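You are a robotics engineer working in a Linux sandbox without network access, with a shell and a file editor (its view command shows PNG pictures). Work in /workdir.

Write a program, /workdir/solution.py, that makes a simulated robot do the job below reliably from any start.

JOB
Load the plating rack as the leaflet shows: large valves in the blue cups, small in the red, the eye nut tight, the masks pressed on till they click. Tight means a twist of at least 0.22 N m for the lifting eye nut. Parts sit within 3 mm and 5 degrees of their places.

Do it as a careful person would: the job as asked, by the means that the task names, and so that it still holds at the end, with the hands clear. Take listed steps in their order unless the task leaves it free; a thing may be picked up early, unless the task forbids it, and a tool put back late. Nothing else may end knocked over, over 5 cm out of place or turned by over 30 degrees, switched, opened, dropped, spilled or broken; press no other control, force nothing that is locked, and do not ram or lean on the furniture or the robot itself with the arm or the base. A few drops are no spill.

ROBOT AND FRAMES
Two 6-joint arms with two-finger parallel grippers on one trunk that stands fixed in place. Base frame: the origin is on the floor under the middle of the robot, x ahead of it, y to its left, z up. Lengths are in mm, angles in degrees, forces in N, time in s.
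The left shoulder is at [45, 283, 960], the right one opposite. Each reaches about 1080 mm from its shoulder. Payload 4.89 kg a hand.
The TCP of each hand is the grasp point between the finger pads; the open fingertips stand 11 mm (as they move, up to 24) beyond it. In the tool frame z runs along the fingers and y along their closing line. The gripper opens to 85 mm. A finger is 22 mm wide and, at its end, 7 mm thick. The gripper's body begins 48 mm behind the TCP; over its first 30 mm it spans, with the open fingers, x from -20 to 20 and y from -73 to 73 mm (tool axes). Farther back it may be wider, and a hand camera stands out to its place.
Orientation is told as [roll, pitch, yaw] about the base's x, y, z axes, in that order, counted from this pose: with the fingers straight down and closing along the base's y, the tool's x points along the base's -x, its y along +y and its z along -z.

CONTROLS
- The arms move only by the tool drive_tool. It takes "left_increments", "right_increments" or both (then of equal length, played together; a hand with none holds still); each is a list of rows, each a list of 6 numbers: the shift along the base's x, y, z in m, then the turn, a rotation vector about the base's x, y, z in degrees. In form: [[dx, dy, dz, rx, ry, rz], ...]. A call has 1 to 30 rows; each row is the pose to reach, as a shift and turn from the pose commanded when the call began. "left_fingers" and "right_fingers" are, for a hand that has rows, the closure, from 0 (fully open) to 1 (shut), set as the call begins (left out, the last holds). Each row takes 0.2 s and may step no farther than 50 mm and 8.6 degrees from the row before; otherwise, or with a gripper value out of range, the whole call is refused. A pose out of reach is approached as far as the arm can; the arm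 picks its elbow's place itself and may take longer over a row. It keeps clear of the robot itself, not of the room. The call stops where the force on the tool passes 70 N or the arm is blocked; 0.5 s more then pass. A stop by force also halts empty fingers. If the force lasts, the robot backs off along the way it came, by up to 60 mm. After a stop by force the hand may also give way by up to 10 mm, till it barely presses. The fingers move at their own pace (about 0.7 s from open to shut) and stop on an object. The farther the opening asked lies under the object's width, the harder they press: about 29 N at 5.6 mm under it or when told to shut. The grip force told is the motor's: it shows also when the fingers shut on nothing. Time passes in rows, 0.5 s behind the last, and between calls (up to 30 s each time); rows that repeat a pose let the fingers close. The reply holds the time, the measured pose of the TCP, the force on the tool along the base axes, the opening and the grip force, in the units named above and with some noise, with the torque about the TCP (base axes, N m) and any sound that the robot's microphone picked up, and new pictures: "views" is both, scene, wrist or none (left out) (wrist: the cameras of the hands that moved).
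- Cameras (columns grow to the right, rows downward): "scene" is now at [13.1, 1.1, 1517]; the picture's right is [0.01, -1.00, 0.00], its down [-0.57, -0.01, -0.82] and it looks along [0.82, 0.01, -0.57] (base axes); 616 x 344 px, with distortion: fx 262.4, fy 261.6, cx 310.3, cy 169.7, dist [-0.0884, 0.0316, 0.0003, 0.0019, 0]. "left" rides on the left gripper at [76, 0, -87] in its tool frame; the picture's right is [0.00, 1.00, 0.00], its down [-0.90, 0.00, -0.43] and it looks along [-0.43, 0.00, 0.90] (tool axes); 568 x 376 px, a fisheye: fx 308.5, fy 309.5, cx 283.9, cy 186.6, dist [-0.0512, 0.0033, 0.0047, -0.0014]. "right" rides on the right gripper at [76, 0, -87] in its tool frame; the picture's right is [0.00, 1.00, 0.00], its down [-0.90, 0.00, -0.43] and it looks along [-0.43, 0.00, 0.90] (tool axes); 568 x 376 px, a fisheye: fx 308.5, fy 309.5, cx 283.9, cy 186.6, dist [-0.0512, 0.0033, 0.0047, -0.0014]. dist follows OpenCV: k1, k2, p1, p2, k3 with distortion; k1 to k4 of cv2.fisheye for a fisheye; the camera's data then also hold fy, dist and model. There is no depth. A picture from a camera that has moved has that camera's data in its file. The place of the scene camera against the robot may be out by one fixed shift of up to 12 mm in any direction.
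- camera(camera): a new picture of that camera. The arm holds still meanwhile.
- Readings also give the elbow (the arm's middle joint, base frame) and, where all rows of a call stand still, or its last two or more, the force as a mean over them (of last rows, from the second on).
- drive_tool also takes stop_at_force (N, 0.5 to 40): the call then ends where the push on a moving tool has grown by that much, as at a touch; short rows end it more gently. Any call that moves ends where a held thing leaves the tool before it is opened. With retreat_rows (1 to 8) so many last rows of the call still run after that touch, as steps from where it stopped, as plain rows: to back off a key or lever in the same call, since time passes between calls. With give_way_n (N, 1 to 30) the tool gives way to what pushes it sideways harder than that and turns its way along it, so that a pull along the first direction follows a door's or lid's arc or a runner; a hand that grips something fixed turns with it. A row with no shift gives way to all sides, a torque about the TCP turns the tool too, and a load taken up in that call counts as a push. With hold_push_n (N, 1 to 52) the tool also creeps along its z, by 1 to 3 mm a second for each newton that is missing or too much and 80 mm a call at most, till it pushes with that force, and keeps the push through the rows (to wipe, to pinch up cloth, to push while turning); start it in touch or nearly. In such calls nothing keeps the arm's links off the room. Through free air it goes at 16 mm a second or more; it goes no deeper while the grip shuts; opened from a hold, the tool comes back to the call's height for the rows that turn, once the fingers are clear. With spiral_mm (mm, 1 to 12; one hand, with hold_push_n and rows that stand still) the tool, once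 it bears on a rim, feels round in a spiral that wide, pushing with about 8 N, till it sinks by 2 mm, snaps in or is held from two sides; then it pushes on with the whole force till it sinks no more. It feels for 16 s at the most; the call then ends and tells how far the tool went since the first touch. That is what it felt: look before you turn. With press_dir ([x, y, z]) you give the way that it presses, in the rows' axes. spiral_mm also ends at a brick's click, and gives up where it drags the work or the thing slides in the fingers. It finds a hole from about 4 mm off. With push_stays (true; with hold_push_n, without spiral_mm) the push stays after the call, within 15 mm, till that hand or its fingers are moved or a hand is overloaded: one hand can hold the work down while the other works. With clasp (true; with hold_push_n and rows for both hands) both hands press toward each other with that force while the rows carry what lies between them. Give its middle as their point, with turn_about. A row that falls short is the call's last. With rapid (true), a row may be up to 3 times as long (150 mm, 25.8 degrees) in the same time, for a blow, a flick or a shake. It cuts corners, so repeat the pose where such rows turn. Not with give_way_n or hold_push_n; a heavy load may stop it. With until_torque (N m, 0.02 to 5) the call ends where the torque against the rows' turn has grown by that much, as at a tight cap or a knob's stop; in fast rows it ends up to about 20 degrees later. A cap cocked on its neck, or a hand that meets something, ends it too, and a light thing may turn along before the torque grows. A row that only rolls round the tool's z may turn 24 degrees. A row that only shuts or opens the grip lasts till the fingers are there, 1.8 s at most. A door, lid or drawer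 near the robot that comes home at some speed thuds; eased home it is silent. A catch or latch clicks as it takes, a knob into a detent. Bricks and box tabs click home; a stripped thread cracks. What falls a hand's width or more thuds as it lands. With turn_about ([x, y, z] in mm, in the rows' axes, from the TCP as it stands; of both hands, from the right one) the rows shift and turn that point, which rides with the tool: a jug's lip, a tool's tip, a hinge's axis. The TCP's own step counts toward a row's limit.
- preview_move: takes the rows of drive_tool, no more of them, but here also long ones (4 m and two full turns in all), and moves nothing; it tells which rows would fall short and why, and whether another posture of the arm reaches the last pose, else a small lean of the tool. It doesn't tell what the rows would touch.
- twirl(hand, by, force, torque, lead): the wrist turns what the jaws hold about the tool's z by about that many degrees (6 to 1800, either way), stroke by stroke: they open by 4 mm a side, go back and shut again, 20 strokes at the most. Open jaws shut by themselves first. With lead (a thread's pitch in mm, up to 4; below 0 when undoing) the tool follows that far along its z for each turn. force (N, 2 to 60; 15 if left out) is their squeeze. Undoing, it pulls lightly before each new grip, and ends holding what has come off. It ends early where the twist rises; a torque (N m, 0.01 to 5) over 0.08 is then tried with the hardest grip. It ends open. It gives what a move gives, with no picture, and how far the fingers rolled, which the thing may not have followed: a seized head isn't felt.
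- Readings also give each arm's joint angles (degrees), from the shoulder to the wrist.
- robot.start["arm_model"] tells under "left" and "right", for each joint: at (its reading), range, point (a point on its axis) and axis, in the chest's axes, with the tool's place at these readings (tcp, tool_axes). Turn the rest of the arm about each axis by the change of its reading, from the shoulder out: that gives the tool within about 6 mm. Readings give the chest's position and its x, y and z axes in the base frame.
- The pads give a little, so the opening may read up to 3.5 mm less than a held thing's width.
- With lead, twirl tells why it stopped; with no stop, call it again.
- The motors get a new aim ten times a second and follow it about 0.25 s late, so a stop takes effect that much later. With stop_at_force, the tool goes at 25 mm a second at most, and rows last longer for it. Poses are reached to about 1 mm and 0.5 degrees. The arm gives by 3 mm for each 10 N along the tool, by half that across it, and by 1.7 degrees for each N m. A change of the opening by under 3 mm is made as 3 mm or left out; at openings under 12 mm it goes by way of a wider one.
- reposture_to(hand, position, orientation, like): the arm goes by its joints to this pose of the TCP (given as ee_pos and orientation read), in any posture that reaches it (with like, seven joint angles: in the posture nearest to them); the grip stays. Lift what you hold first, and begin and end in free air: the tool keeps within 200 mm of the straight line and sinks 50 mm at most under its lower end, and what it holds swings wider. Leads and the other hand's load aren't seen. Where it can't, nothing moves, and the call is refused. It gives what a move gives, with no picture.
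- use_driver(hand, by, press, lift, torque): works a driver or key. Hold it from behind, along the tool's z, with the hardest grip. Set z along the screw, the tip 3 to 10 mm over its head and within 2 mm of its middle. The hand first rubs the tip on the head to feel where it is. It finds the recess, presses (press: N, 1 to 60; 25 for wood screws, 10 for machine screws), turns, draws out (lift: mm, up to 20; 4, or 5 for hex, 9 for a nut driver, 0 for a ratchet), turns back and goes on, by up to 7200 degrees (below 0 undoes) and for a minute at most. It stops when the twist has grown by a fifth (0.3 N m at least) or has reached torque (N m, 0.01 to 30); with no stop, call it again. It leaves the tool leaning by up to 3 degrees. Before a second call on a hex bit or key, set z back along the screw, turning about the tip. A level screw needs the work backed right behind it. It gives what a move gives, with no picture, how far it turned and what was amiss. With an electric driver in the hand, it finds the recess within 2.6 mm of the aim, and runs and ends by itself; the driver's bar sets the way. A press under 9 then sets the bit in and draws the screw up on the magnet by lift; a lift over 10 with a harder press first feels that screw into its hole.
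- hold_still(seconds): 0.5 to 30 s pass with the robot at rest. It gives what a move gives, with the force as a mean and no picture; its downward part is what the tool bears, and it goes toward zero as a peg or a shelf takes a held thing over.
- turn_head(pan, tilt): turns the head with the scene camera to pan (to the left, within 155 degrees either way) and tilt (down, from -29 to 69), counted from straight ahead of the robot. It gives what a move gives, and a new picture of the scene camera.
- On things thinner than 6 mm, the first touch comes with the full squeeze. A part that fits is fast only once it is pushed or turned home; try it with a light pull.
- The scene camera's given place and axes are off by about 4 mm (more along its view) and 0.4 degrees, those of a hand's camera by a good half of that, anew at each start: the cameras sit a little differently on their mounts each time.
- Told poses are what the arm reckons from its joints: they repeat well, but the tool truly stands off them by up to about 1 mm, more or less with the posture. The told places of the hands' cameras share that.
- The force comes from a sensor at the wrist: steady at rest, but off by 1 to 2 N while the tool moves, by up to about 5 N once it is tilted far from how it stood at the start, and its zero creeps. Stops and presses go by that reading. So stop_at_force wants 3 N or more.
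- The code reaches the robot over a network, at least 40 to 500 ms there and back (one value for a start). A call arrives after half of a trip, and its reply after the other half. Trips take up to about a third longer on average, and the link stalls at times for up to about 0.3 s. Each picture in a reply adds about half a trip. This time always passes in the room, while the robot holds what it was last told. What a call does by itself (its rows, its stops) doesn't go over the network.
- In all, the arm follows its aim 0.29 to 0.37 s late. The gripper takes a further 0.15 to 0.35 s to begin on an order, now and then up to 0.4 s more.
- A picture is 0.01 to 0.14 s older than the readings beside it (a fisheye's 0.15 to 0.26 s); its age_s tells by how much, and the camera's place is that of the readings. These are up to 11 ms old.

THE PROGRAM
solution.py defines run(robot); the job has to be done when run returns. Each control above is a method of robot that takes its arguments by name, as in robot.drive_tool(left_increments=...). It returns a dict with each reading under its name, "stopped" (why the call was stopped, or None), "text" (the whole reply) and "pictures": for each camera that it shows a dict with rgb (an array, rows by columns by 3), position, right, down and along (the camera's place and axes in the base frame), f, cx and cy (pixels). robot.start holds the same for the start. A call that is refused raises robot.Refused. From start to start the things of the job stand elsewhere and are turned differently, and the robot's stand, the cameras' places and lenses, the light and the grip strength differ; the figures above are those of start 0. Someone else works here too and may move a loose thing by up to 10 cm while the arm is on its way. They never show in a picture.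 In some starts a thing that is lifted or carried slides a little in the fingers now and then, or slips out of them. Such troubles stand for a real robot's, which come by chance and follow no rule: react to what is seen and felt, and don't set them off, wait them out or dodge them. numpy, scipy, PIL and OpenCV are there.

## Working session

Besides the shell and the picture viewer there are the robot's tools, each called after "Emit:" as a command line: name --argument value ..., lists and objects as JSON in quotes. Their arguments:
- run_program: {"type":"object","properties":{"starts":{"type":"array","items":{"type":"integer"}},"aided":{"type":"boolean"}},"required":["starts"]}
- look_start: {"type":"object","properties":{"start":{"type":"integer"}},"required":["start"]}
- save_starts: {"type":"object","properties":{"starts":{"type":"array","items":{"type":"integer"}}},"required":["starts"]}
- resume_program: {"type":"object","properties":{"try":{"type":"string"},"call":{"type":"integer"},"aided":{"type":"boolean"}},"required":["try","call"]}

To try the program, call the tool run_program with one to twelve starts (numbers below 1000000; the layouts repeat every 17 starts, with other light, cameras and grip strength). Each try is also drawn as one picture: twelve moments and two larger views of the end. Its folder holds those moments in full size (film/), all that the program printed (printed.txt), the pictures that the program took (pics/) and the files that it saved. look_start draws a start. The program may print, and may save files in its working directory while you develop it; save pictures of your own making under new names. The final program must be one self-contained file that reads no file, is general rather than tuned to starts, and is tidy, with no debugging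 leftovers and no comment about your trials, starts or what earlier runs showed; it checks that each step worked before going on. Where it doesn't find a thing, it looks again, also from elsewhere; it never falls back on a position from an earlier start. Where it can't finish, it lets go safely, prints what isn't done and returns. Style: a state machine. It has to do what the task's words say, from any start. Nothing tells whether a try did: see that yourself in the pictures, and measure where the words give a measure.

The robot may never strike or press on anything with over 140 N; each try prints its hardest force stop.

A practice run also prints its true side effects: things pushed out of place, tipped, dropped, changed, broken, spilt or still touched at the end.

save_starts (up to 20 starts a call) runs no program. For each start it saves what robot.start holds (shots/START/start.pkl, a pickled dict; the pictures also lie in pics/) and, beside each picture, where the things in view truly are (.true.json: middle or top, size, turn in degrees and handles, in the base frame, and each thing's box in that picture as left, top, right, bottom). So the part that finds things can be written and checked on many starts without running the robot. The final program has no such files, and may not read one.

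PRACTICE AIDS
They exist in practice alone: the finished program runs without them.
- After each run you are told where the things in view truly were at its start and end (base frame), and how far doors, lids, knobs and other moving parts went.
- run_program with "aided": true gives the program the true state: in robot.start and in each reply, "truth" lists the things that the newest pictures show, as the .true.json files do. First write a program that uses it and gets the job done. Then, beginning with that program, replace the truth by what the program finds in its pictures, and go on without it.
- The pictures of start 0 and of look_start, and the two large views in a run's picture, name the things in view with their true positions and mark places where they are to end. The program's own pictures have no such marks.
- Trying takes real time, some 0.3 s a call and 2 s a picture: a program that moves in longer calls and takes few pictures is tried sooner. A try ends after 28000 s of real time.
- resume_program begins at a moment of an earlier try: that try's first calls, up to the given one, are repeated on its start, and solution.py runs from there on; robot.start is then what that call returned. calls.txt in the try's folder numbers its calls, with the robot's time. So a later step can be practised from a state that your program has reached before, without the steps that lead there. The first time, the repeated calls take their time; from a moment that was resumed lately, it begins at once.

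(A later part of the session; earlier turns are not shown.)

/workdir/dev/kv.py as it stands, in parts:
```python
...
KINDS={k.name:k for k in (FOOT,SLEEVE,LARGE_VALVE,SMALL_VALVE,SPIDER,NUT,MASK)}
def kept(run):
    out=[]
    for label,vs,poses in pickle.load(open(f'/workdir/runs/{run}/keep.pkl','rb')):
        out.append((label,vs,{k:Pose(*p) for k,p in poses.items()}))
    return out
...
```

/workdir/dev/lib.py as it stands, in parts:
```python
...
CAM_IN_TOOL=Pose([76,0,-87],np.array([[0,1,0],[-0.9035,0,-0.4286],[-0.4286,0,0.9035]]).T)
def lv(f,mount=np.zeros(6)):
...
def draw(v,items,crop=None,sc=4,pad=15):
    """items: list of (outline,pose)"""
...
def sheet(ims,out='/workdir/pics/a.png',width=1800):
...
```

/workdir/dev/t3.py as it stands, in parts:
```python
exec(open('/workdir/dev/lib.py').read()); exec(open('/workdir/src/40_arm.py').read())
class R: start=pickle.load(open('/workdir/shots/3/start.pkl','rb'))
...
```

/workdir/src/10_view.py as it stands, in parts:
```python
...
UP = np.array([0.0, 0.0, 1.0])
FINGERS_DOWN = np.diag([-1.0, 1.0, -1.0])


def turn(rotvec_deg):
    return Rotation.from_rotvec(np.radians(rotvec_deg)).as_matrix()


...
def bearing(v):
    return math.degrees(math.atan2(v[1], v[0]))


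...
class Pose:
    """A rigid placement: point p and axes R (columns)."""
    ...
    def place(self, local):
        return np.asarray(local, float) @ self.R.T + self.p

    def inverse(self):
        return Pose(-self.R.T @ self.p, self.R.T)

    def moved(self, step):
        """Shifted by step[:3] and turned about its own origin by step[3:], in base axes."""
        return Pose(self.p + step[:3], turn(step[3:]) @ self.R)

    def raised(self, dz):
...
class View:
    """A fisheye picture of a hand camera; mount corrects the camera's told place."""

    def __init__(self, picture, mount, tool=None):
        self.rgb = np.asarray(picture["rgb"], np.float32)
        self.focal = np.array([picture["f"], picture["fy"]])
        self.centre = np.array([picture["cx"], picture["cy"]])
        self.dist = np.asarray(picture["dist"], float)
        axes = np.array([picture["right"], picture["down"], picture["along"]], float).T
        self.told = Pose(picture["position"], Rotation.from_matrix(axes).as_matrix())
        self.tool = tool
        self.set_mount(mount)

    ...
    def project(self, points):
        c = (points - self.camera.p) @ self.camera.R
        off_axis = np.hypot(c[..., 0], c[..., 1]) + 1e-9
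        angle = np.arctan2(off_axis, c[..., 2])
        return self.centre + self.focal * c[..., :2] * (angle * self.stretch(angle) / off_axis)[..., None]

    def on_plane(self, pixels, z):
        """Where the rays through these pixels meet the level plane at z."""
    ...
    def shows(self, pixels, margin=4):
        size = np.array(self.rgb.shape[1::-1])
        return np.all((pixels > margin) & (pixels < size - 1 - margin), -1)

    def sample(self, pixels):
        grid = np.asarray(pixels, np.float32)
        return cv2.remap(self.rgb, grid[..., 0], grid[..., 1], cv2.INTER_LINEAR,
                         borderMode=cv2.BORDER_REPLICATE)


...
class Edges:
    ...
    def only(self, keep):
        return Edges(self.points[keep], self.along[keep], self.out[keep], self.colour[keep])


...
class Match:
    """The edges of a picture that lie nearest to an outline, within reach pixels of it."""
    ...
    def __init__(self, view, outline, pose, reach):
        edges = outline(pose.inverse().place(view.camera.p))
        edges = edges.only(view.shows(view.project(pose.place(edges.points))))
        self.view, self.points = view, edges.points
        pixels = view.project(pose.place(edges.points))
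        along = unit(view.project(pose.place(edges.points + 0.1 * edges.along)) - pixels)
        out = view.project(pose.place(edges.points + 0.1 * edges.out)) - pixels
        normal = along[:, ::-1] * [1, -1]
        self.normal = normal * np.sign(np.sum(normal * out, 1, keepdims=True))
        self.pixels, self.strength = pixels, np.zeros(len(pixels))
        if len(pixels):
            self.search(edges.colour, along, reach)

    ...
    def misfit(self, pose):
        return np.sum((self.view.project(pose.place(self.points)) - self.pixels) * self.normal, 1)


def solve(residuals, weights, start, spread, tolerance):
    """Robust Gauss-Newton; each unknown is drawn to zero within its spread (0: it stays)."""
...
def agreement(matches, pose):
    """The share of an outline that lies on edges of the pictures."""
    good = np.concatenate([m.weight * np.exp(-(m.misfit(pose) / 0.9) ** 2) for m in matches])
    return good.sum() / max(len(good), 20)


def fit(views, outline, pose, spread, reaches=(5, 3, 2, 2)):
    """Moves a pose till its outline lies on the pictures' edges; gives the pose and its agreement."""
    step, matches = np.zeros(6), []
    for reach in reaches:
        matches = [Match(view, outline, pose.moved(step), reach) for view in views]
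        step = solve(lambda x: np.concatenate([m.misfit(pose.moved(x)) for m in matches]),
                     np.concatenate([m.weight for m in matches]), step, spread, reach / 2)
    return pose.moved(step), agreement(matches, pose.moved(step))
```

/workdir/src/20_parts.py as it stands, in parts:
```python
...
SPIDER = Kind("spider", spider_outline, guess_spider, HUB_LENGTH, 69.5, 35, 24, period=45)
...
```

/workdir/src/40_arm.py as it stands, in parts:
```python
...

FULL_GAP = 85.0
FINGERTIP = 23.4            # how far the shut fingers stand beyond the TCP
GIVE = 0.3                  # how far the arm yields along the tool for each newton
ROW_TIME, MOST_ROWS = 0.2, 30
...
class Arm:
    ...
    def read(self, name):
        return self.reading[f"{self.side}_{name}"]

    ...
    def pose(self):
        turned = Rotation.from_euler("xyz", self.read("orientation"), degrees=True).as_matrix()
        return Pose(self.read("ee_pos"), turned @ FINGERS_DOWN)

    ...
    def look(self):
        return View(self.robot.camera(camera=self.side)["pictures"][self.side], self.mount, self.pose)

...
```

```bash
cd /workdir; grep -h "seated\|held \|short\|close " runs/009_start12/log.txt runs/010_start12/log.txt runs/009_start3/log.txt | sed 's/  */ /g' | cut -c1-170 | head -80; grep -h "fingers=1.0" runs/009_start3/log.txt | head -3 | cut -c1-200
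```

```text
 [8] close foot <[922.64 0.13 737.37] y20.4 l0.0> 0.67 TRUE [918.0, 0.0, 798.0] z[740.0, 857.0] y-92.0 t0
 [58] close sleeve <[ 874.46 -346.23 741.09] y0.0 l0.0> 0.74 TRUE [874.0, -345.0, 769.0] z[740.0, 798.0] y-96.0 t0
 [65] held <[682.83 -2.27 868.79] y14.9 l0.7> shift [-0.26 -0.39 -0.29] 0.65 TRUE [683.0, -1.0, 897.0] z[868.0, 926.0] y-81.0 t1
 [67] held <[684.98 -3.53 863.29] y14.9 l0.1> shift [ 0.36 0.13 -0.4 ] 0.62 TRUE [684.0, -2.0, 892.0] z[863.0, 921.0] y-81.0 t1
 [70] short -0.15 off [ 0.03 0.3 -0.15]
 [74] seated sleeve <[684.82 -3.4 752.08] y25.2 l0.4> off [0.28 0.12 0. ] 0.61 TRUE [684.0, -2.0, 781.0] z[752.0, 810.0] y-81.0 t0
 [81] close large valve <[892.09 225.04 744.03] y0.0 l0.0> 0.69 TRUE [893.0, 226.0, 796.0] z[744.0, 848.0] y-113.0 t0
 [88] held <[739.59 23.25 868.52] y-6.8 l1.2> shift [ 0.52 1.13 -0.01] 0.81 TRUE [740.0, 24.0, 921.0] z[868.0, 973.0] y-120.0 t0
 [90] held <[737.31 23.1 764.23] y-6.8 l1.3> shift [-0.01 -0.06 0.1 ] 0.63 TRUE [737.0, 23.0, 816.0] z[764.0, 869.0] y-120.0 t1
 [92] short 0.44 off [0.8 0.37 0.44]
 [96] seated large valve <[737.82 23.88 752.41] y25.3 l1.3> off [0.55 1.27 0. ] 0.66 TRUE [738.0, 24.0, 804.0] z[752.0, 856.0] y-120.0 t0
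 [102] close large valve <[815.99 198.57 744.06] y0.0 l0.0> 0.81 TRUE [817.0, 199.0, 796.0] z[744.0, 848.0] y-113.0 t0
 [109] held <[657.71 52.75 869.43] y-18.7 l1.1> shift [-0.19 1.03 -0.03] 0.53 TRUE [659.0, 52.0, 921.0] z[869.0, 973.0] y-131.0 t0
 [111] held <[658.9 52.43 763.82] y-18.7 l1.4> shift [ 0.58 1.32 -0.1 ] 0.55 TRUE [659.0, 52.0, 816.0] z[763.0, 868.0] y-131.0 t1
 [113] short 0.36 off [1.12 0.38 0.36]
 [117] seated large valve <[657.88 50.8 752.08] y25.3 l2.7> off [-0.19 -0.4 0. ] 0.73 TRUE [659.0, 51.0, 804.0] z[752.0, 856.0] y-130.0 t0
 [123] close large valve <[913.29 274.94 743.82] y0.0 l0.0> 0.71 TRUE [914.0, 275.0, 796.0] z[744.0, 848.0] y-113.0 t0
 [130] held <[629.43 -27.7 868.97] y-10.2 l3.7> shift [-0.28 0.84 -0.05] 0.5 TRUE [630.0, -28.0, 921.0] z[869.0, 973.0] y-123.0 t0
 [132] held <[629.88 -28.27 763.8 ] y-10.2 l2.6> shift [ 0.36 -0.59 0.22] 0.68 TRUE [627.0, -26.0, 816.0] z[763.0, 869.0] y-123.0 t4
 [134] short -0.12 off [ 0.54 -0.02 -0.12]
 [138] seated large valve <[629.56 -27.05 751.84] y25.2 l1.3> off [0.38 1.02 0. ] 0.59 TRUE [630.0, -27.0, 804.0] z[752.0, 856.0] y-123.0 t0
 [144] close large valve <[878.93 348.04 743.53] y0.0 l0.0> 0.75 TRUE [879.0, 348.0, 796.0] z[744.0, 848.0] y-113.0 t0
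 [151] held <[709.26 -57. 869.37] y-29.8 l0.8> shift [ 0.21 -0.09 0.14] 0.77 TRUE [709.0, -56.0, 922.0] z[870.0, 974.0] y-143.0 t0
 [153] held <[708.41 -56.53 764.72] y-29.7 l2.7> shift [-0.5 0.49 0.03] 0.63 TRUE [708.0, -56.0, 817.0] z[765.0, 870.0] y-143.0 t1
 [155] short -0.03 off [-0.05 -0.27 -0.03]
 [159] seated large valve <[707.71 -56.95 752.28] y25.4 l4.3> off [-0.96 -0.14 0. ] 0.61 TRUE [709.0, -57.0, 804.0] z[752.0, 856.0] y-143.0 t0
 [165] close small valve <[871.13 175.48 744.85] y0.0 l0.0> 0.75 TRUE [872.0, 176.0, 796.0] z[744.0, 848.0] y-113.0 t0
 [172] held <[703.06 54.3 869.22] y-3.2 l1.9> shift [ 0.28 -0.11 -0.03] 0.76 TRUE [704.0, 55.0, 920.0] z[868.0, 972.0] y-116.0 t0
 [174] held <[703.95 54.68 764.36] y-3.2 l0.5> shift [0.44 0.39 0.02] 0.61 TRUE [703.0, 55.0, 815.0] z[763.0, 868.0] y-116.0 t1
 [176] short 0.75 off [ 0.55 -0.14 0.75]
 [180] seated small valve <[700.84 54.3 752.27] y25.3 l1.0> off [-2.67 0.9 0. ] 0.59 TRUE [705.0, 54.0, 804.0] z[752.0, 856.0] y-117.0 t0
 [186] close small valve <[837.04 248.31 744.09] y0.0 l0.0> 0.9 TRUE [837.0, 249.0, 796.0] z[744.0, 848.0] y-113.0 t0
 [193] held <[627.54 18.64 869.59] y-7.2 l1.1> shift [0.44 1.16 0. ] 0.59 TRUE [628.0, 19.0, 922.0] z[869.0, 974.0] y-120.0 t0
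 [195] held <[626.74 17.66 764.49] y-7.2 l3.4> shift [-0.17 0.18 -0.1 ] 0.68 TRUE [628.0, 19.0, 817.0] z[764.0, 869.0] y-120.0 t1
 [197] short 0.61 off [ 0.29 -0.05 0.61]
 [201] seated small valve <[624.71 19.18 752.02] y25.3 l2.1> off [-2.43 2.02 0. ] 0.5 TRUE [628.0, 18.0, 804.0] z[752.0, 856.0] y-120.0 t0
 [207] close small valve <[857.8 298.3 744.45] y0.0 l0.0> 0.85 TRUE [858.0, 299.0, 796.0] z[744.0, 848.0] y-113.0 t0
 [214] held <[663.92 -59.8 868.2 ] y-26.2 l2.3> shift [0.63 0.29 0.05] 0.75 TRUE [664.0, -59.0, 920.0] z[868.0, 972.0] y-139.0 t0
 [216] held <[663.06 -58.73 764.39] y-26.1 l0.2> shift [ 0.1 -0.08 0.02] 0.54 TRUE [662.0, -58.0, 816.0] z[763.0, 869.0] y-139.0 t2
 [218] short 0.56 off [ 0.07 -0.55 0.56]
 [222] seated small valve <[660.36 -57.82 752.35] y25.2 l0.8> off [-2.56 1.13 0. ] 0.64 TRUE [664.0, -59.0, 804.0] z[752.0, 856.0] y-139.0 t0
 [228] close small valve <[934.13 324.78 743.89] y0.0 l0.0> 0.7 TRUE [935.0, 325.0, 796.0] z[744.0, 848.0] y-113.0 t0
 [235] held <[740.2 -22.71 869.77] y-13.8 l1.0> shift [ 0.3 0.33 -0.02] 0.84 TRUE [741.0, -22.0, 921.0] z[869.0, 974.0] y-127.0 t0
 [237] held <[739.73 -22.68 763.63] y-13.8 l4.8> shift [-0.39 0.21 -0.15] 0.63 TRUE [740.0, -23.0, 816.0] z[764.0, 868.0] y-127.0 t1
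 [239] short 0.34 off [0.42 0.3 0.34]
 [243] seated small valve <[736.89 -22.25 752.22] y25.3 l1.5> off [-2.64 0.86 0. ] 0.67 TRUE [740.0, -22.0, 804.0] z[752.0, 856.0] y-126.0 t0
 [250] close spider <[1034.08 -198.61 740.15] y26.6 l0.0> 0.1 TRUE [1093.0, -272.0, 757.0] z[740.0, 774.0] y-93.0 t0
 [250] close spider <[1031.4 -199.01 743.26] y26.6 l0.0> 0.09 TRUE [1093.0, -272.0, 757.0] z[740.0, 774.0] y-93.0 t0
 [256] close spider <[1066.11 -241.42 740.12] y21.4 l0.0> 0.12 TRUE [1093.0, -272.0, 757.0] z[740.0, 774.0] y-93.0 t0
 [262] close spider <[1092.24 -274.14 740.35] y19.3 l0.0> 0.85 TRUE [1093.0, -272.0, 757.0] z[740.0, 774.0] y-93.0 t0
 [278] close spider <[ 691.08 -201.15 741.69] y19.1 l0.0> 0.81 TRUE [691.0, -200.0, 757.0] z[740.0, 774.0] y-93.0 t0
 [285] held <[684.07 -3.27 868.61] y24.9 l0.2> shift [ 0.69 -0.67 -0.18] 0.55 TRUE [684.0, -2.0, 884.0] z[867.0, 901.0] y-88.0 t0
 [287] held <[685. -3.67 863.62] y24.9 l0.2> shift [-0.07 0.1 -0.2 ] 0.55 TRUE [685.0, -2.0, 879.0] z[862.0, 896.0] y-88.0 t0
 [289] short 0.81 off [-0.2 -0.36 0.81]
 [293] seated spider <[684.66 -4.02 810.51] y25.4 l0.0> off [ 0.14 -0.33 0. ] 0.69 TRUE [684.0, -3.0, 827.0] z[810.0, 844.0] y-87.0 t0
 [309] close eye nut <[ 980.49 -332.61 740.7 ] y-166.8 l0.0> 0.63 None
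 [325] close eye nut <[ 690.12 -200.67 740.71] y-166.2 l0.1> 0.53 None
 [332] held <[684.62 -4.51 869.03] y24.9 l0.3> shift [ 0.42 -0.59 0.02] 0.32 None
 [334] held <[684.64 -3.6 863.44] y24.1 l0.3> shift [-0.28 -0.19 0.01] 0.37 None
 [8] close foot <[902.3 0.11 738.65] y28.3 l0.0> 0.71 TRUE [900.0, 0.0, 798.0] z[740.0, 857.0] y-84.0 t0
 [58] close sleeve <[ 846.4 -341.28 739.61] y0.0 l0.0> 0.74 TRUE [847.0, -341.0, 769.0] z[740.0, 798.0] y-103.0 t0
 [65] held <[689.43 -0.29 870.11] y14.3 l0.9> shift [-0.2 -0.56 -0.2 ] 0.62 TRUE [690.0, 0.0, 900.0] z[870.0, 929.0] y-89.0 t1
 [67] held <[687.72 -0.8 863.22] y14.3 l0.5> shift [-0.16 0.21 -0.09] 0.59 TRUE [688.0, 0.0, 893.0] z[864.0, 922.0] y-89.0 t0
 [69] short 89.48 off [ 0.09 0.24 89.48]
11 r t15.8 n1 fingers=1.0 [901.7, 0.2, 826.9] [0.0, -15.1, 26.2] F [-0.1, 0.1, 1.6] Tz 0.08 g 10.1 39.1 
27 r t50.4 n10 fingers=1.0 [687.3, -0.9, 888.1] [-0.2, 0.0, 0.2] F [0.3, -0.3, 1.1] Tz -0.01 g 0.0 30.7 
41 l t79.5 n10 fingers=1.0 [689.0, -0.1, 888.2] [0.2, -0.2, 0.0] F [-0.7, 0.0, -0.1] Tz 0.0 g 0.0 31.5 
```

```bash
cd /workdir; cat dev/kv.py dev/lib.py; python dev/kv.py 009_start12 130,132,237,65 2 full
```

```text
exec(open('/workdir/dev/lib.py').read())
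KINDS={k.name:k for k in (FOOT,SLEEVE,LARGE_VALVE,SMALL_VALVE,SPIDER,NUT,MASK)}
def kept(run):
    out=[]
    for label,vs,poses in pickle.load(open(f'/workdir/runs/{run}/keep.pkl','rb')):
        out.append((label,vs,{k:Pose(*p) for k,p in poses.items()}))
    return out
def views_of(run,vs,off=0):
    o=[]
    for n,side,m in vs:
        v=lv(f'/workdir/runs/{run}/v{n:04d}.pkl',m); v.call=n; o.append(v)
    return o
def show(run,pick,sc=3,full=False,foot=True):
    ims=[]
    for label,vs,P in kept(run):
        if not pick(label,vs[-1][0]): continue
        for v in views_of(run,vs):
            items=[]
            k=KINDS.get(label.split(' ',1)[-1])
            if k and 'part' in P: items.append((k.outline,P['part']))
            if foot and 'foot' in P: items.append((foot_outline,P['foot']))
            im=draw(v,items,(0,0,568,376) if full or not items else None,sc)
            cv2.putText(im,f'{v.call} {label}',(3,14),0,0.5,(0,255,255),1); ims.append(im)
    sheet(ims)
if __name__=='__main__' and len(sys.argv)>2:
    sel=sys.argv[2].split(',')
    show(sys.argv[1],lambda l,n:any(s==str(n) or (not s.isdigit() and s in l) for s in sel),float(sys.argv[3]) if len(sys.argv)>3 else 2,'full' in sys.argv,'nofoot' not in sys.argv)
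import glob,pickle,json,sys
def dbg(*a): print(*[f'<{x.p} y{x.yaw:.1f} l{x.lean:.1f}>' if type(x).__name__=='Pose' else x for x in a])
for _f in sorted(glob.glob('/workdir/src/[0-3]*.py')): exec(compile(open(_f).read(),_f,'exec'))
np.set_printoptions(precision=2,suppress=True,linewidth=200)
CAM_IN_TOOL=Pose([76,0,-87],np.array([[0,1,0],[-0.9035,0,-0.4286],[-0.4286,0,0.9035]]).T)
def lv(f,mount=np.zeros(6)):
    if f.endswith('.pkl'):
        d=pickle.load(open(f,'rb'))
        if d['pic']['rgb'].ndim<3: d['pic']['rgb']=cv2.imdecode(d['pic']['rgb'],1)
        v=View(d['pic'],mount); v.truth=d.get('truth'); v.read=d['read']
    else:
        p=json.load(open(f[:-4]+'.json')); p['rgb']=cv2.imread(f)[:,:,::-1]; v=View(p,mount)
    v.tool=v.told@CAM_IN_TOOL.inverse(); v.name=f
    return v
def draw(v,items,crop=None,sc=4,pad=15):
    """items: list of (outline,pose)"""
    pts=[];ms=[]
    for o,p in items:
        m=Match(v,o,p,2); ms.append((m,v.project(p.place(m.points)),m.misfit(p)))
    allp=np.concatenate([m[1] for m in ms]) if ms else np.zeros((0,2))
    H,W=v.rgb.shape[:2]
    if crop is None and len(allp):
        x0,y0=np.maximum(allp.min(0)-pad,0).astype(int); x1,y1=np.minimum(allp.max(0)+pad,[W,H]).astype(int)
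    else: x0,y0,x1,y1=crop or (0,0,W,H)
    im=cv2.resize(np.clip(v.rgb[y0:y1,x0:x1],0,255).astype(np.uint8),None,fx=sc,fy=sc,interpolation=cv2.INTER_CUBIC)[:,:,::-1].copy()
    for m,px,r in ms:
        for q,w,e in zip(px,m.weight,r):
            c=(0,255,0) if w>.5 and abs(e)<.7 else (255,0,255)
            cv2.circle(im,tuple(int(round(a*16)) for a in (q-[x0,y0]+.5)*sc-.5),16,c,-1,cv2.LINE_AA,4)
    return im[::-1,::-1].copy()
def sheet(ims,out='/workdir/pics/a.png',width=1800):
    rows=[[]];w=0
    for i in ims:
        if w+i.shape[1]>width and rows[-1]: rows.append([]);w=0
        rows[-1].append(i);w+=i.shape[1]
    R=[]
    for r in rows:
        H=max(i.shape[0] for i in r); x=np.hstack([cv2.copyMakeBorder(i,0,H-i.shape[0],0,2,0) for i in r]); R.append(x)
    W=max(x.shape[1] for x in R)
    cv2.imwrite(out,np.vstack([cv2.copyMakeBorder(x,0,2,0,W-x.shape[1],0) for x in R]))
```

View /workdir/pics/a.png

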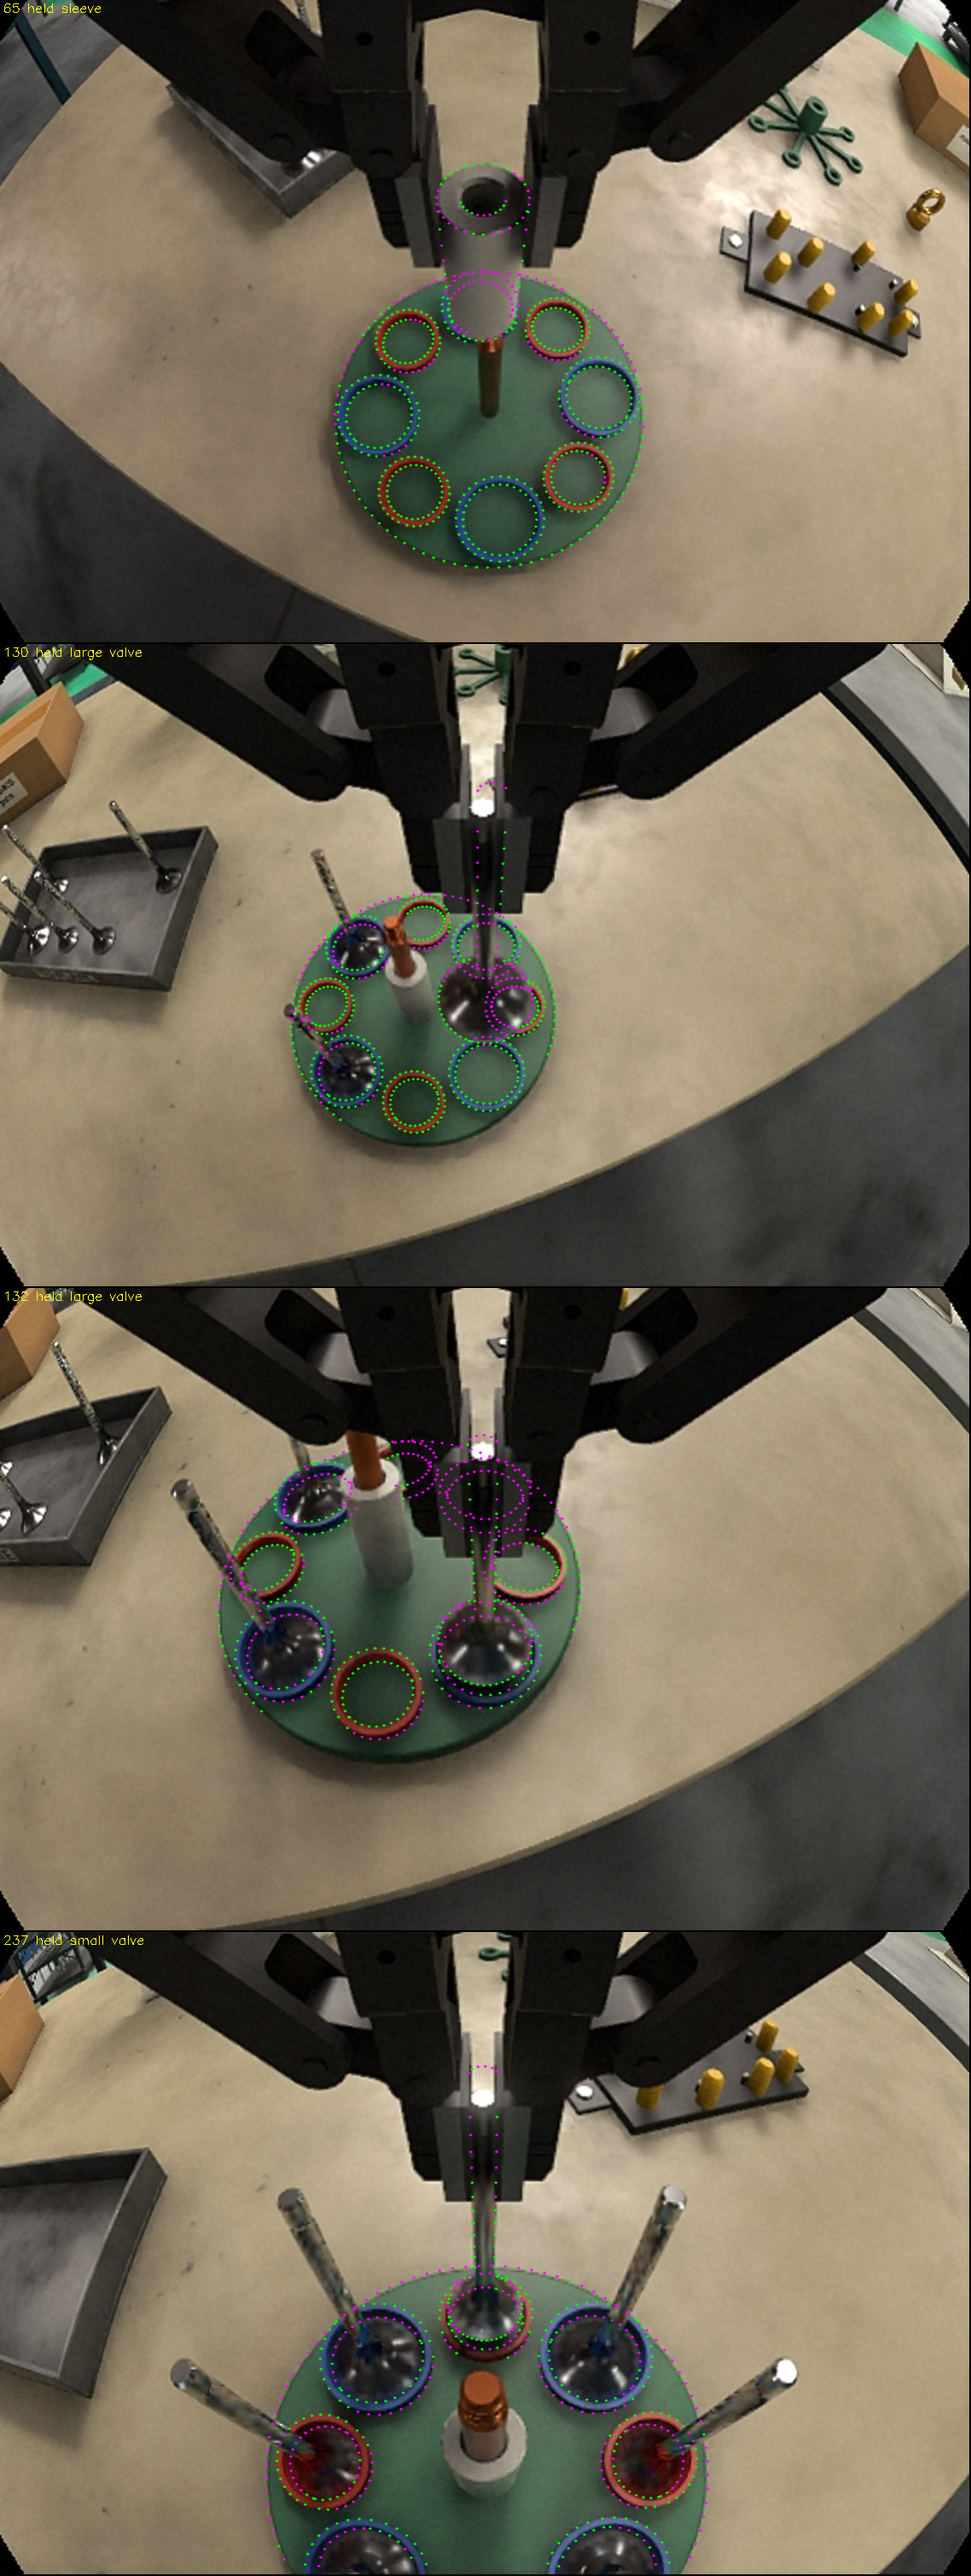

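```bash
cd /workdir; python - <<'E'
import re
p='src/10_view.py'; s=open(p).read()
s=s.replace('''    """A fisheye picture of a hand camera; mount corrects the camera's told place."""

    def __init__(self, picture, mount, tool=None):''','''    """A fisheye picture of a hand camera; mount corrects the camera's told place."""

    def __init__(self, picture, mount, tool, gap):''')
s=s.replace('''        self.tool = tool
''','''        self.tool, self.gap = tool, gap
''')
s=s.replace('''    def sample(self, pixels):''','''    def behind_fingers(self, points):
        """Which points the fingers hide, or all but touch in the picture."""
        eye, points = self.tool.inverse().place(self.camera.p), self.tool.inverse().place(points)
        tips = FINGERTIP + 2 - 12 * (self.gap / FULL_GAP) ** 2
        hidden = np.zeros(points.shape[:-1], bool)
        for face in (13.0, -11.0):
            share = (eye[0] - face) / np.maximum(eye[0] - points[..., 0], eye[0] - face)
            y, z = (eye[k] + share * (points[..., k] - eye[k]) for k in (1, 2))
            aside, width = np.abs(y) - self.gap / 2, 10 + 0.6 * np.maximum(tips - 12 - z, 0)
            hidden |= (points[..., 0] < 13) & (z < tips) & (-1.5 < aside) & (aside < width)
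        return hidden

    def sample(self, pixels):''')
s=s.replace('''        edges = edges.only(view.shows(view.project(pose.place(edges.points))))
''','''        placed = pose.place(edges.points)
        edges = edges.only(view.shows(view.project(placed)) & ~view.behind_fingers(placed))
''')
s=s.replace('''FINGERS_DOWN = np.diag([-1.0, 1.0, -1.0])
''','''FINGERS_DOWN = np.diag([-1.0, 1.0, -1.0])
FULL_GAP = 85.0
FINGERTIP = 23.4            # how far the shut fingers stand beyond the TCP
''')
s=s.replace('''    def moved(self, step):
        """Shifted by step[:3] and turned about its own origin by step[3:], in base axes."""
        return Pose(self.p + step[:3], turn(step[3:]) @ self.R)
''','''    def moved(self, step, pivot=0.0):
        """Shifted by step[:3] and turned by step[3:], in base axes, about the point pivot up its own z."""
        R = turn(step[3:]) @ self.R
        return Pose(self.p + step[:3] + pivot * (self.R[:, 2] - R[:, 2]), R)
''')
s=s.replace('''def fit(views, outline, pose, spread, reaches=(5, 3, 2, 2)):''','''def fit(views, outline, pose, spread, reaches=(5, 3, 2, 2), pivot=0.0):''')
s=s.replace('''        matches = [Match(view, outline, pose.moved(step), reach) for view in views]
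        step = solve(lambda x: np.concatenate([m.misfit(pose.moved(x)) for m in matches]),''','''        matches = [Match(view, outline, pose.moved(step, pivot), reach) for view in views]
        step = solve(lambda x: np.concatenate([m.misfit(pose.moved(x, pivot)) for m in matches]),''')
s=s.replace('''    return pose.moved(step), agreement(matches, pose.moved(step))''','''    return pose.moved(step, pivot), agreement(matches, pose.moved(step, pivot))''')
open(p,'w').write(s)
p='src/40_arm.py'; s=open(p).read()
s=s.replace('''FULL_GAP = 85.0
FINGERTIP = 23.4            # how far the shut fingers stand beyond the TCP
''','')
s=s.replace('self.mount, self.pose)','self.mount, self.pose, self.gap)')
open(p,'w').write(s)
p='dev/lib.py'; s=open(p).read()
s=s.replace("def lv(f,mount=np.zeros(6)):","def lv(f,mount=np.zeros(6),gap=85):")
s=s.replace("v=View(d['pic'],mount);","v=View(d['pic'],mount,None,d['read'].get('gap',gap));").replace("v=View(p,mount)","v=View(p,mount,None,gap)")
s=s.replace("v.tool=v.told@CAM_IN_TOOL.inverse(); v.name=f","v.tool=v.told@CAM_IN_TOOL.inverse(); v.name=f\n    if f.endswith('.pkl') and 'tool' in d['read']: v.tool=Pose(*d['read']['tool'])")
open(p,'w').write(s)
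p='dev/kv.py'; s=open(p).read()
s=s.replace("v=lv(f'/workdir/runs/{run}/v{n:04d}.pkl',m);","v=lv(f'/workdir/runs/{run}/v{n:04d}.pkl',m,gap_at(run,n));")
s=s.replace("def views_of","""import re,functools
@functools.lru_cache(None)
def gaps(run):
    return [(int(m[1]),float(m[2])) for m in (re.match(r'(\\d+) [lr] t.* g ([-\\d.]+) ',l) for l in open(f'/workdir/runs/{run}/log.txt')) if m]
def gap_at(run,n):
    return ([85]+[g for k,g in gaps(run) if k<n])[-1]
def views_of""")
open(p,'w').write(s)
E
cat > dev/t6.py <<'E'
import sys; sys.argv=sys.argv[:1]
exec(open('/workdir/dev/kv.py').read())
ims=[]
for run,n in (('009_start12',65),('009_start12',132),('009_start12',81),('011_start12',334)):
    v=[views_of(run,vs)[-1] for l,vs,P in kept(run) if vs[-1][0]==n][0]
    px=np.stack(np.meshgrid(np.arange(568),np.arange(376)),-1)
    P=v.on_plane(px,740); h=v.behind_fingers(P).astype(np.uint8)
    im=np.clip(v.rgb*1.5,0,255).astype(np.uint8)[:,:,::-1].copy(); im[h!=cv2.erode(h,np.ones((3,3)))]=(0,0,255)
    ims.append(cv2.resize(im[::-1,::-1],None,fx=1.4,fy=1.4))
sheet(ims)
E
python dev/t6.py
```

```text
(no output)
```

View /workdir/pics/a.png

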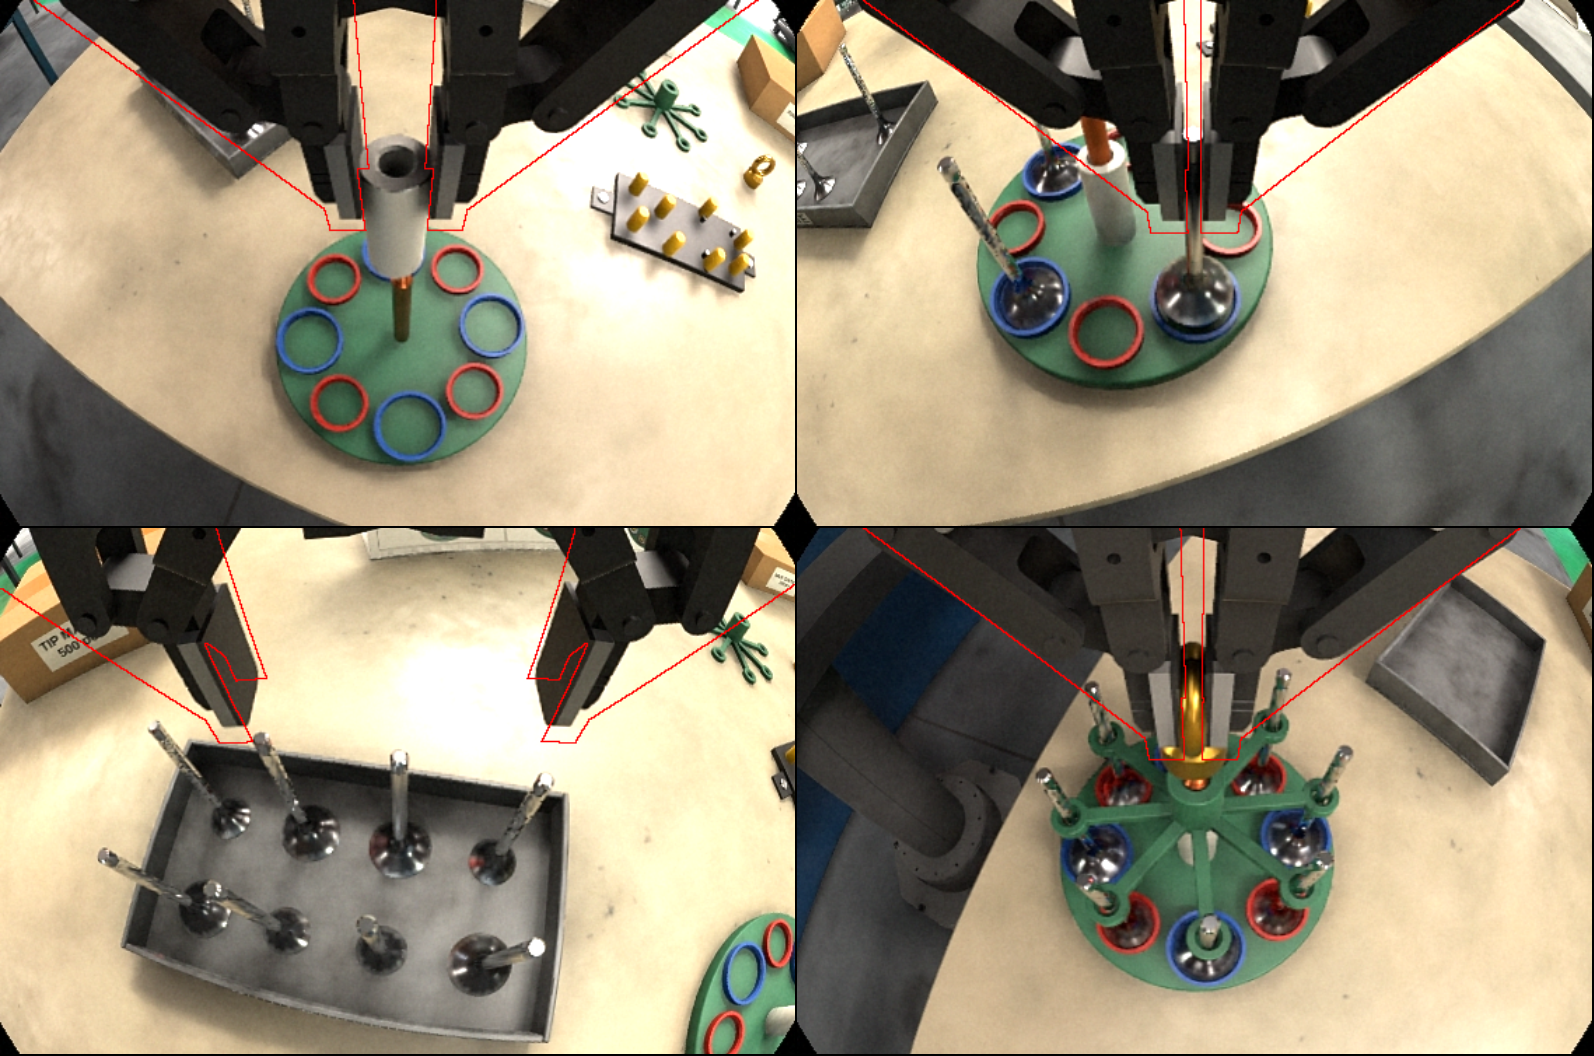

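```bash
cd /workdir; python - <<'E'
p='src/10_view.py'; s=open(p).read()
s=s.replace("tips = FINGERTIP + 2 - 12 *","tips = FINGERTIP + 0.5 - 12 *").replace("for face in (13.0, -11.0):","for face in (11.5, 0.0, -11.0):").replace("10 + 0.6 * np.maximum(tips - 12 - z, 0)","15 + 0.5 * np.maximum(tips - 16 - z, 0)").replace("points[..., 0] < 13","points[..., 0] < 12")
open(p,'w').write(s)
E
cat > dev/t7.py <<'E'
import sys; A=sys.argv[1:]; sys.argv=sys.argv[:1]
exec(open('/workdir/dev/kv.py').read())
ims=[]
for run in A or ('009_start12','009_start3','010_start12','011_start12','012_start12'):
    for l,vs,P in kept(run):
        if not l.startswith('held'): continue
        k=KINDS[l[5:]]; v=views_of(run,vs)[0]
        old=v.tool.inverse()@P['part']
        R=np.diag([-1.,1,-1]); 
        held=Pose([0,0,k.grip_height],R@turn(bearing((R.T@old.R)[:,0])*UP))
        if l.endswith('sleeve') or k is SPIDER and 0: held=old
        s,sc=fit([v],k.outline,v.tool@held,[.4,.4,.2,.7,.7,4 if k.period else 0],(4,3,2,2),k.grip_height)
        h=v.tool.inverse()@s
        print(run,v.call,l,'under',h.p,'grip',h.place(k.grip_height*UP),'lean %.1f'%s.lean,'%.2f'%sc,' old',old.p)
        im=draw(v,[(k.outline,s)],None,2.5); cv2.putText(im,f'{v.call}',(3,14),0,0.5,(0,255,255),1); ims.append(im)
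sheet(ims)
E
python dev/t7.py
```

```text
009_start12 65 held sleeve under [ 0.89  0.49 64.36] grip [ 0.56 -0.09  0.37] lean 0.7 0.70  old [ 1.25  0.51 64.19]
009_start12 67 held sleeve under [ 0.81  0.65 64.49] grip [ 0.43 -0.11  0.5 ] lean 0.5 0.67  old [ 1.15  0.64 64.32]
009_start12 88 held large valve under [ -0.25   0.19 101.04] grip [0.07 0.21 0.04] lean 0.3 0.85  old [ -0.15   0.2  100.74]
009_start12 90 held large valve under [ -0.33   0.35 101.02] grip [ 0.22 -0.03  0.02] lean 0.9 0.70  old [ -0.01   0.27 100.54]
009_start12 109 held large valve under [  1.4    0.37 101.14] grip [ 0.65 -0.09  0.14] lean 0.6 0.58  old [  1.54   0.56 100.81]
009_start12 111 held large valve under [  0.72   0.3  101.12] grip [0.68 0.04 0.12] lean 0.9 0.69  old [  1.34   1.79 100.9 ]
009_start12 130 held large valve under [  0.37   0.19 100.88] grip [-0.41  0.03 -0.11] lean 0.0 0.57  old [  0.95  -0.06 100.77]
009_start12 132 held large valve under [ -0.2    0.07 100.87] grip [-0.34  0.17 -0.14] lean 4.0 0.69  old [ -0.13   0.1  100.83]
009_start12 151 held large valve under [  0.27   0.16 101.03] grip [0.14 0.15 0.03] lean 0.2 0.84  old [ -0.01   0.17 101.53]
009_start12 153 held large valve under [  0.09   0.23 100.99] grip [ 0.13  0.25 -0.01] lean 1.0 0.68  old [  0.36   0.23 101.56]
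009_start12 172 held small valve under [  0.     0.04 101.21] grip [0.62 0.38 0.21] lean 0.4 0.82  old [  0.02   0.04 101.22]
009_start12 174 held small valve under [ -0.24   0.16 101.14] grip [0.61 0.03 0.14] lean 1.6 0.64  old [ -0.17   0.19 101.28]
009_start12 193 held small valve under [ -0.14   0.18 100.94] grip [-0.19 -0.03 -0.06] lean 0.3 0.67  old [ -0.1    0.21 100.78]
009_start12 195 held small valve under [ -0.25   0.2  101.02] grip [-0.26 -0.06  0.02] lean 0.8 0.72  old [  0.     0.15 100.84]
009_start12 214 held small valve under [  0.42   0.28 101.09] grip [0.26 0.14 0.09] lean 0.1 0.80  old [  0.59   0.28 100.81]
009_start12 216 held small valve under [  0.34   0.24 100.98] grip [ 0.16  0.18 -0.02] lean 2.3 0.62  old [  0.65   0.31 100.61]
009_start12 235 held small valve under [  1.98   0.63 100.99] grip [ 0.27 -0.26  0.01] lean 3.7 0.39  old [  8.83   0.16 100.42]
009_start12 237 held small valve under [  1.82   0.46 100.98] grip [ 0.24 -0.23 -0.  ] lean 4.7 0.43  old [  8.95   0.16 101.12]
009_start3 65 held sleeve under [-0.3   0.25 64.43] grip [-0.39 -0.11  0.43] lean 0.9 0.65  old [-0.01  0.19 64.3 ]
009_start3 67 held sleeve under [-0.16  0.35 64.53] grip [-0.48 -0.17  0.53] lean 0.3 0.64  old [ 0.11  0.33 64.44]
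010_start12 285 held spider under [-0.17  0.15 35.02] grip [-0.17 -0.14  0.02] lean 0.3 0.73  old [-0.08  0.21 34.74]
010_start12 287 held spider under [-0.2   0.17 35.01] grip [-0.22 -0.1   0.01] lean 0.3 0.71  old [-0.09  0.21 34.72]
010_start12 332 held eye nut under [ 0.63  0.15 42.97] grip [ 0.25  0.12 -0.03] lean 0.3 0.64  old [ 0.74  0.08 42.83]
010_start12 334 held eye nut under [ 0.72  0.13 42.99] grip [ 0.29  0.09 -0.01] lean 0.3 0.67  old [ 0.77  0.   42.91]
011_start12 332 held eye nut under [ 0.2   0.08 42.98] grip [-0.01 -0.   -0.02] lean 0.4 0.67  old [ 0.2   0.12 42.86]
011_start12 334 held eye nut under [ 0.17  0.04 42.98] grip [ 0.07  0.04 -0.02] lean 0.3 0.63  old [ 0.43  0.03 42.44]
011_start12 420 held mask under [ 0.92 -0.19 33.07] grip [ 0.5  -0.09  0.08] lean 0.7 0.35  old [ 1.    0.15 32.99]
011_start12 422 held mask under [ 1.05  0.05 33.08] grip [0.56 0.03 0.08] lean 0.9 0.28  old [ 1.16  0.2  32.89]
011_start12 445 held mask under [-0.11  0.14 33.03] grip [0.04 0.1  0.03] lean 0.3 0.57  old [ 0.24  0.13 32.52]
011_start12 447 held mask under [-0.13  0.1  33.02] grip [-0.01  0.03  0.02] lean 0.2 0.41  old [ 0.32  0.12 32.23]
011_start12 470 held mask under [-0.66  0.21 32.95] grip [-0.34  0.11 -0.05] lean 0.4 0.39  old [-0.37  0.29 32.47]
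012_start12 420 held mask under [ 0.52 -0.05 33.04] grip [ 0.28 -0.03  0.04] lean 0.4 0.35  old [ 1.18  0.08 31.82]
012_start12 422 held mask under [ 0.65 -0.06 33.05] grip [ 0.35 -0.03  0.05] lean 0.5 0.32  old [ 1.22  0.11 32.05]
```

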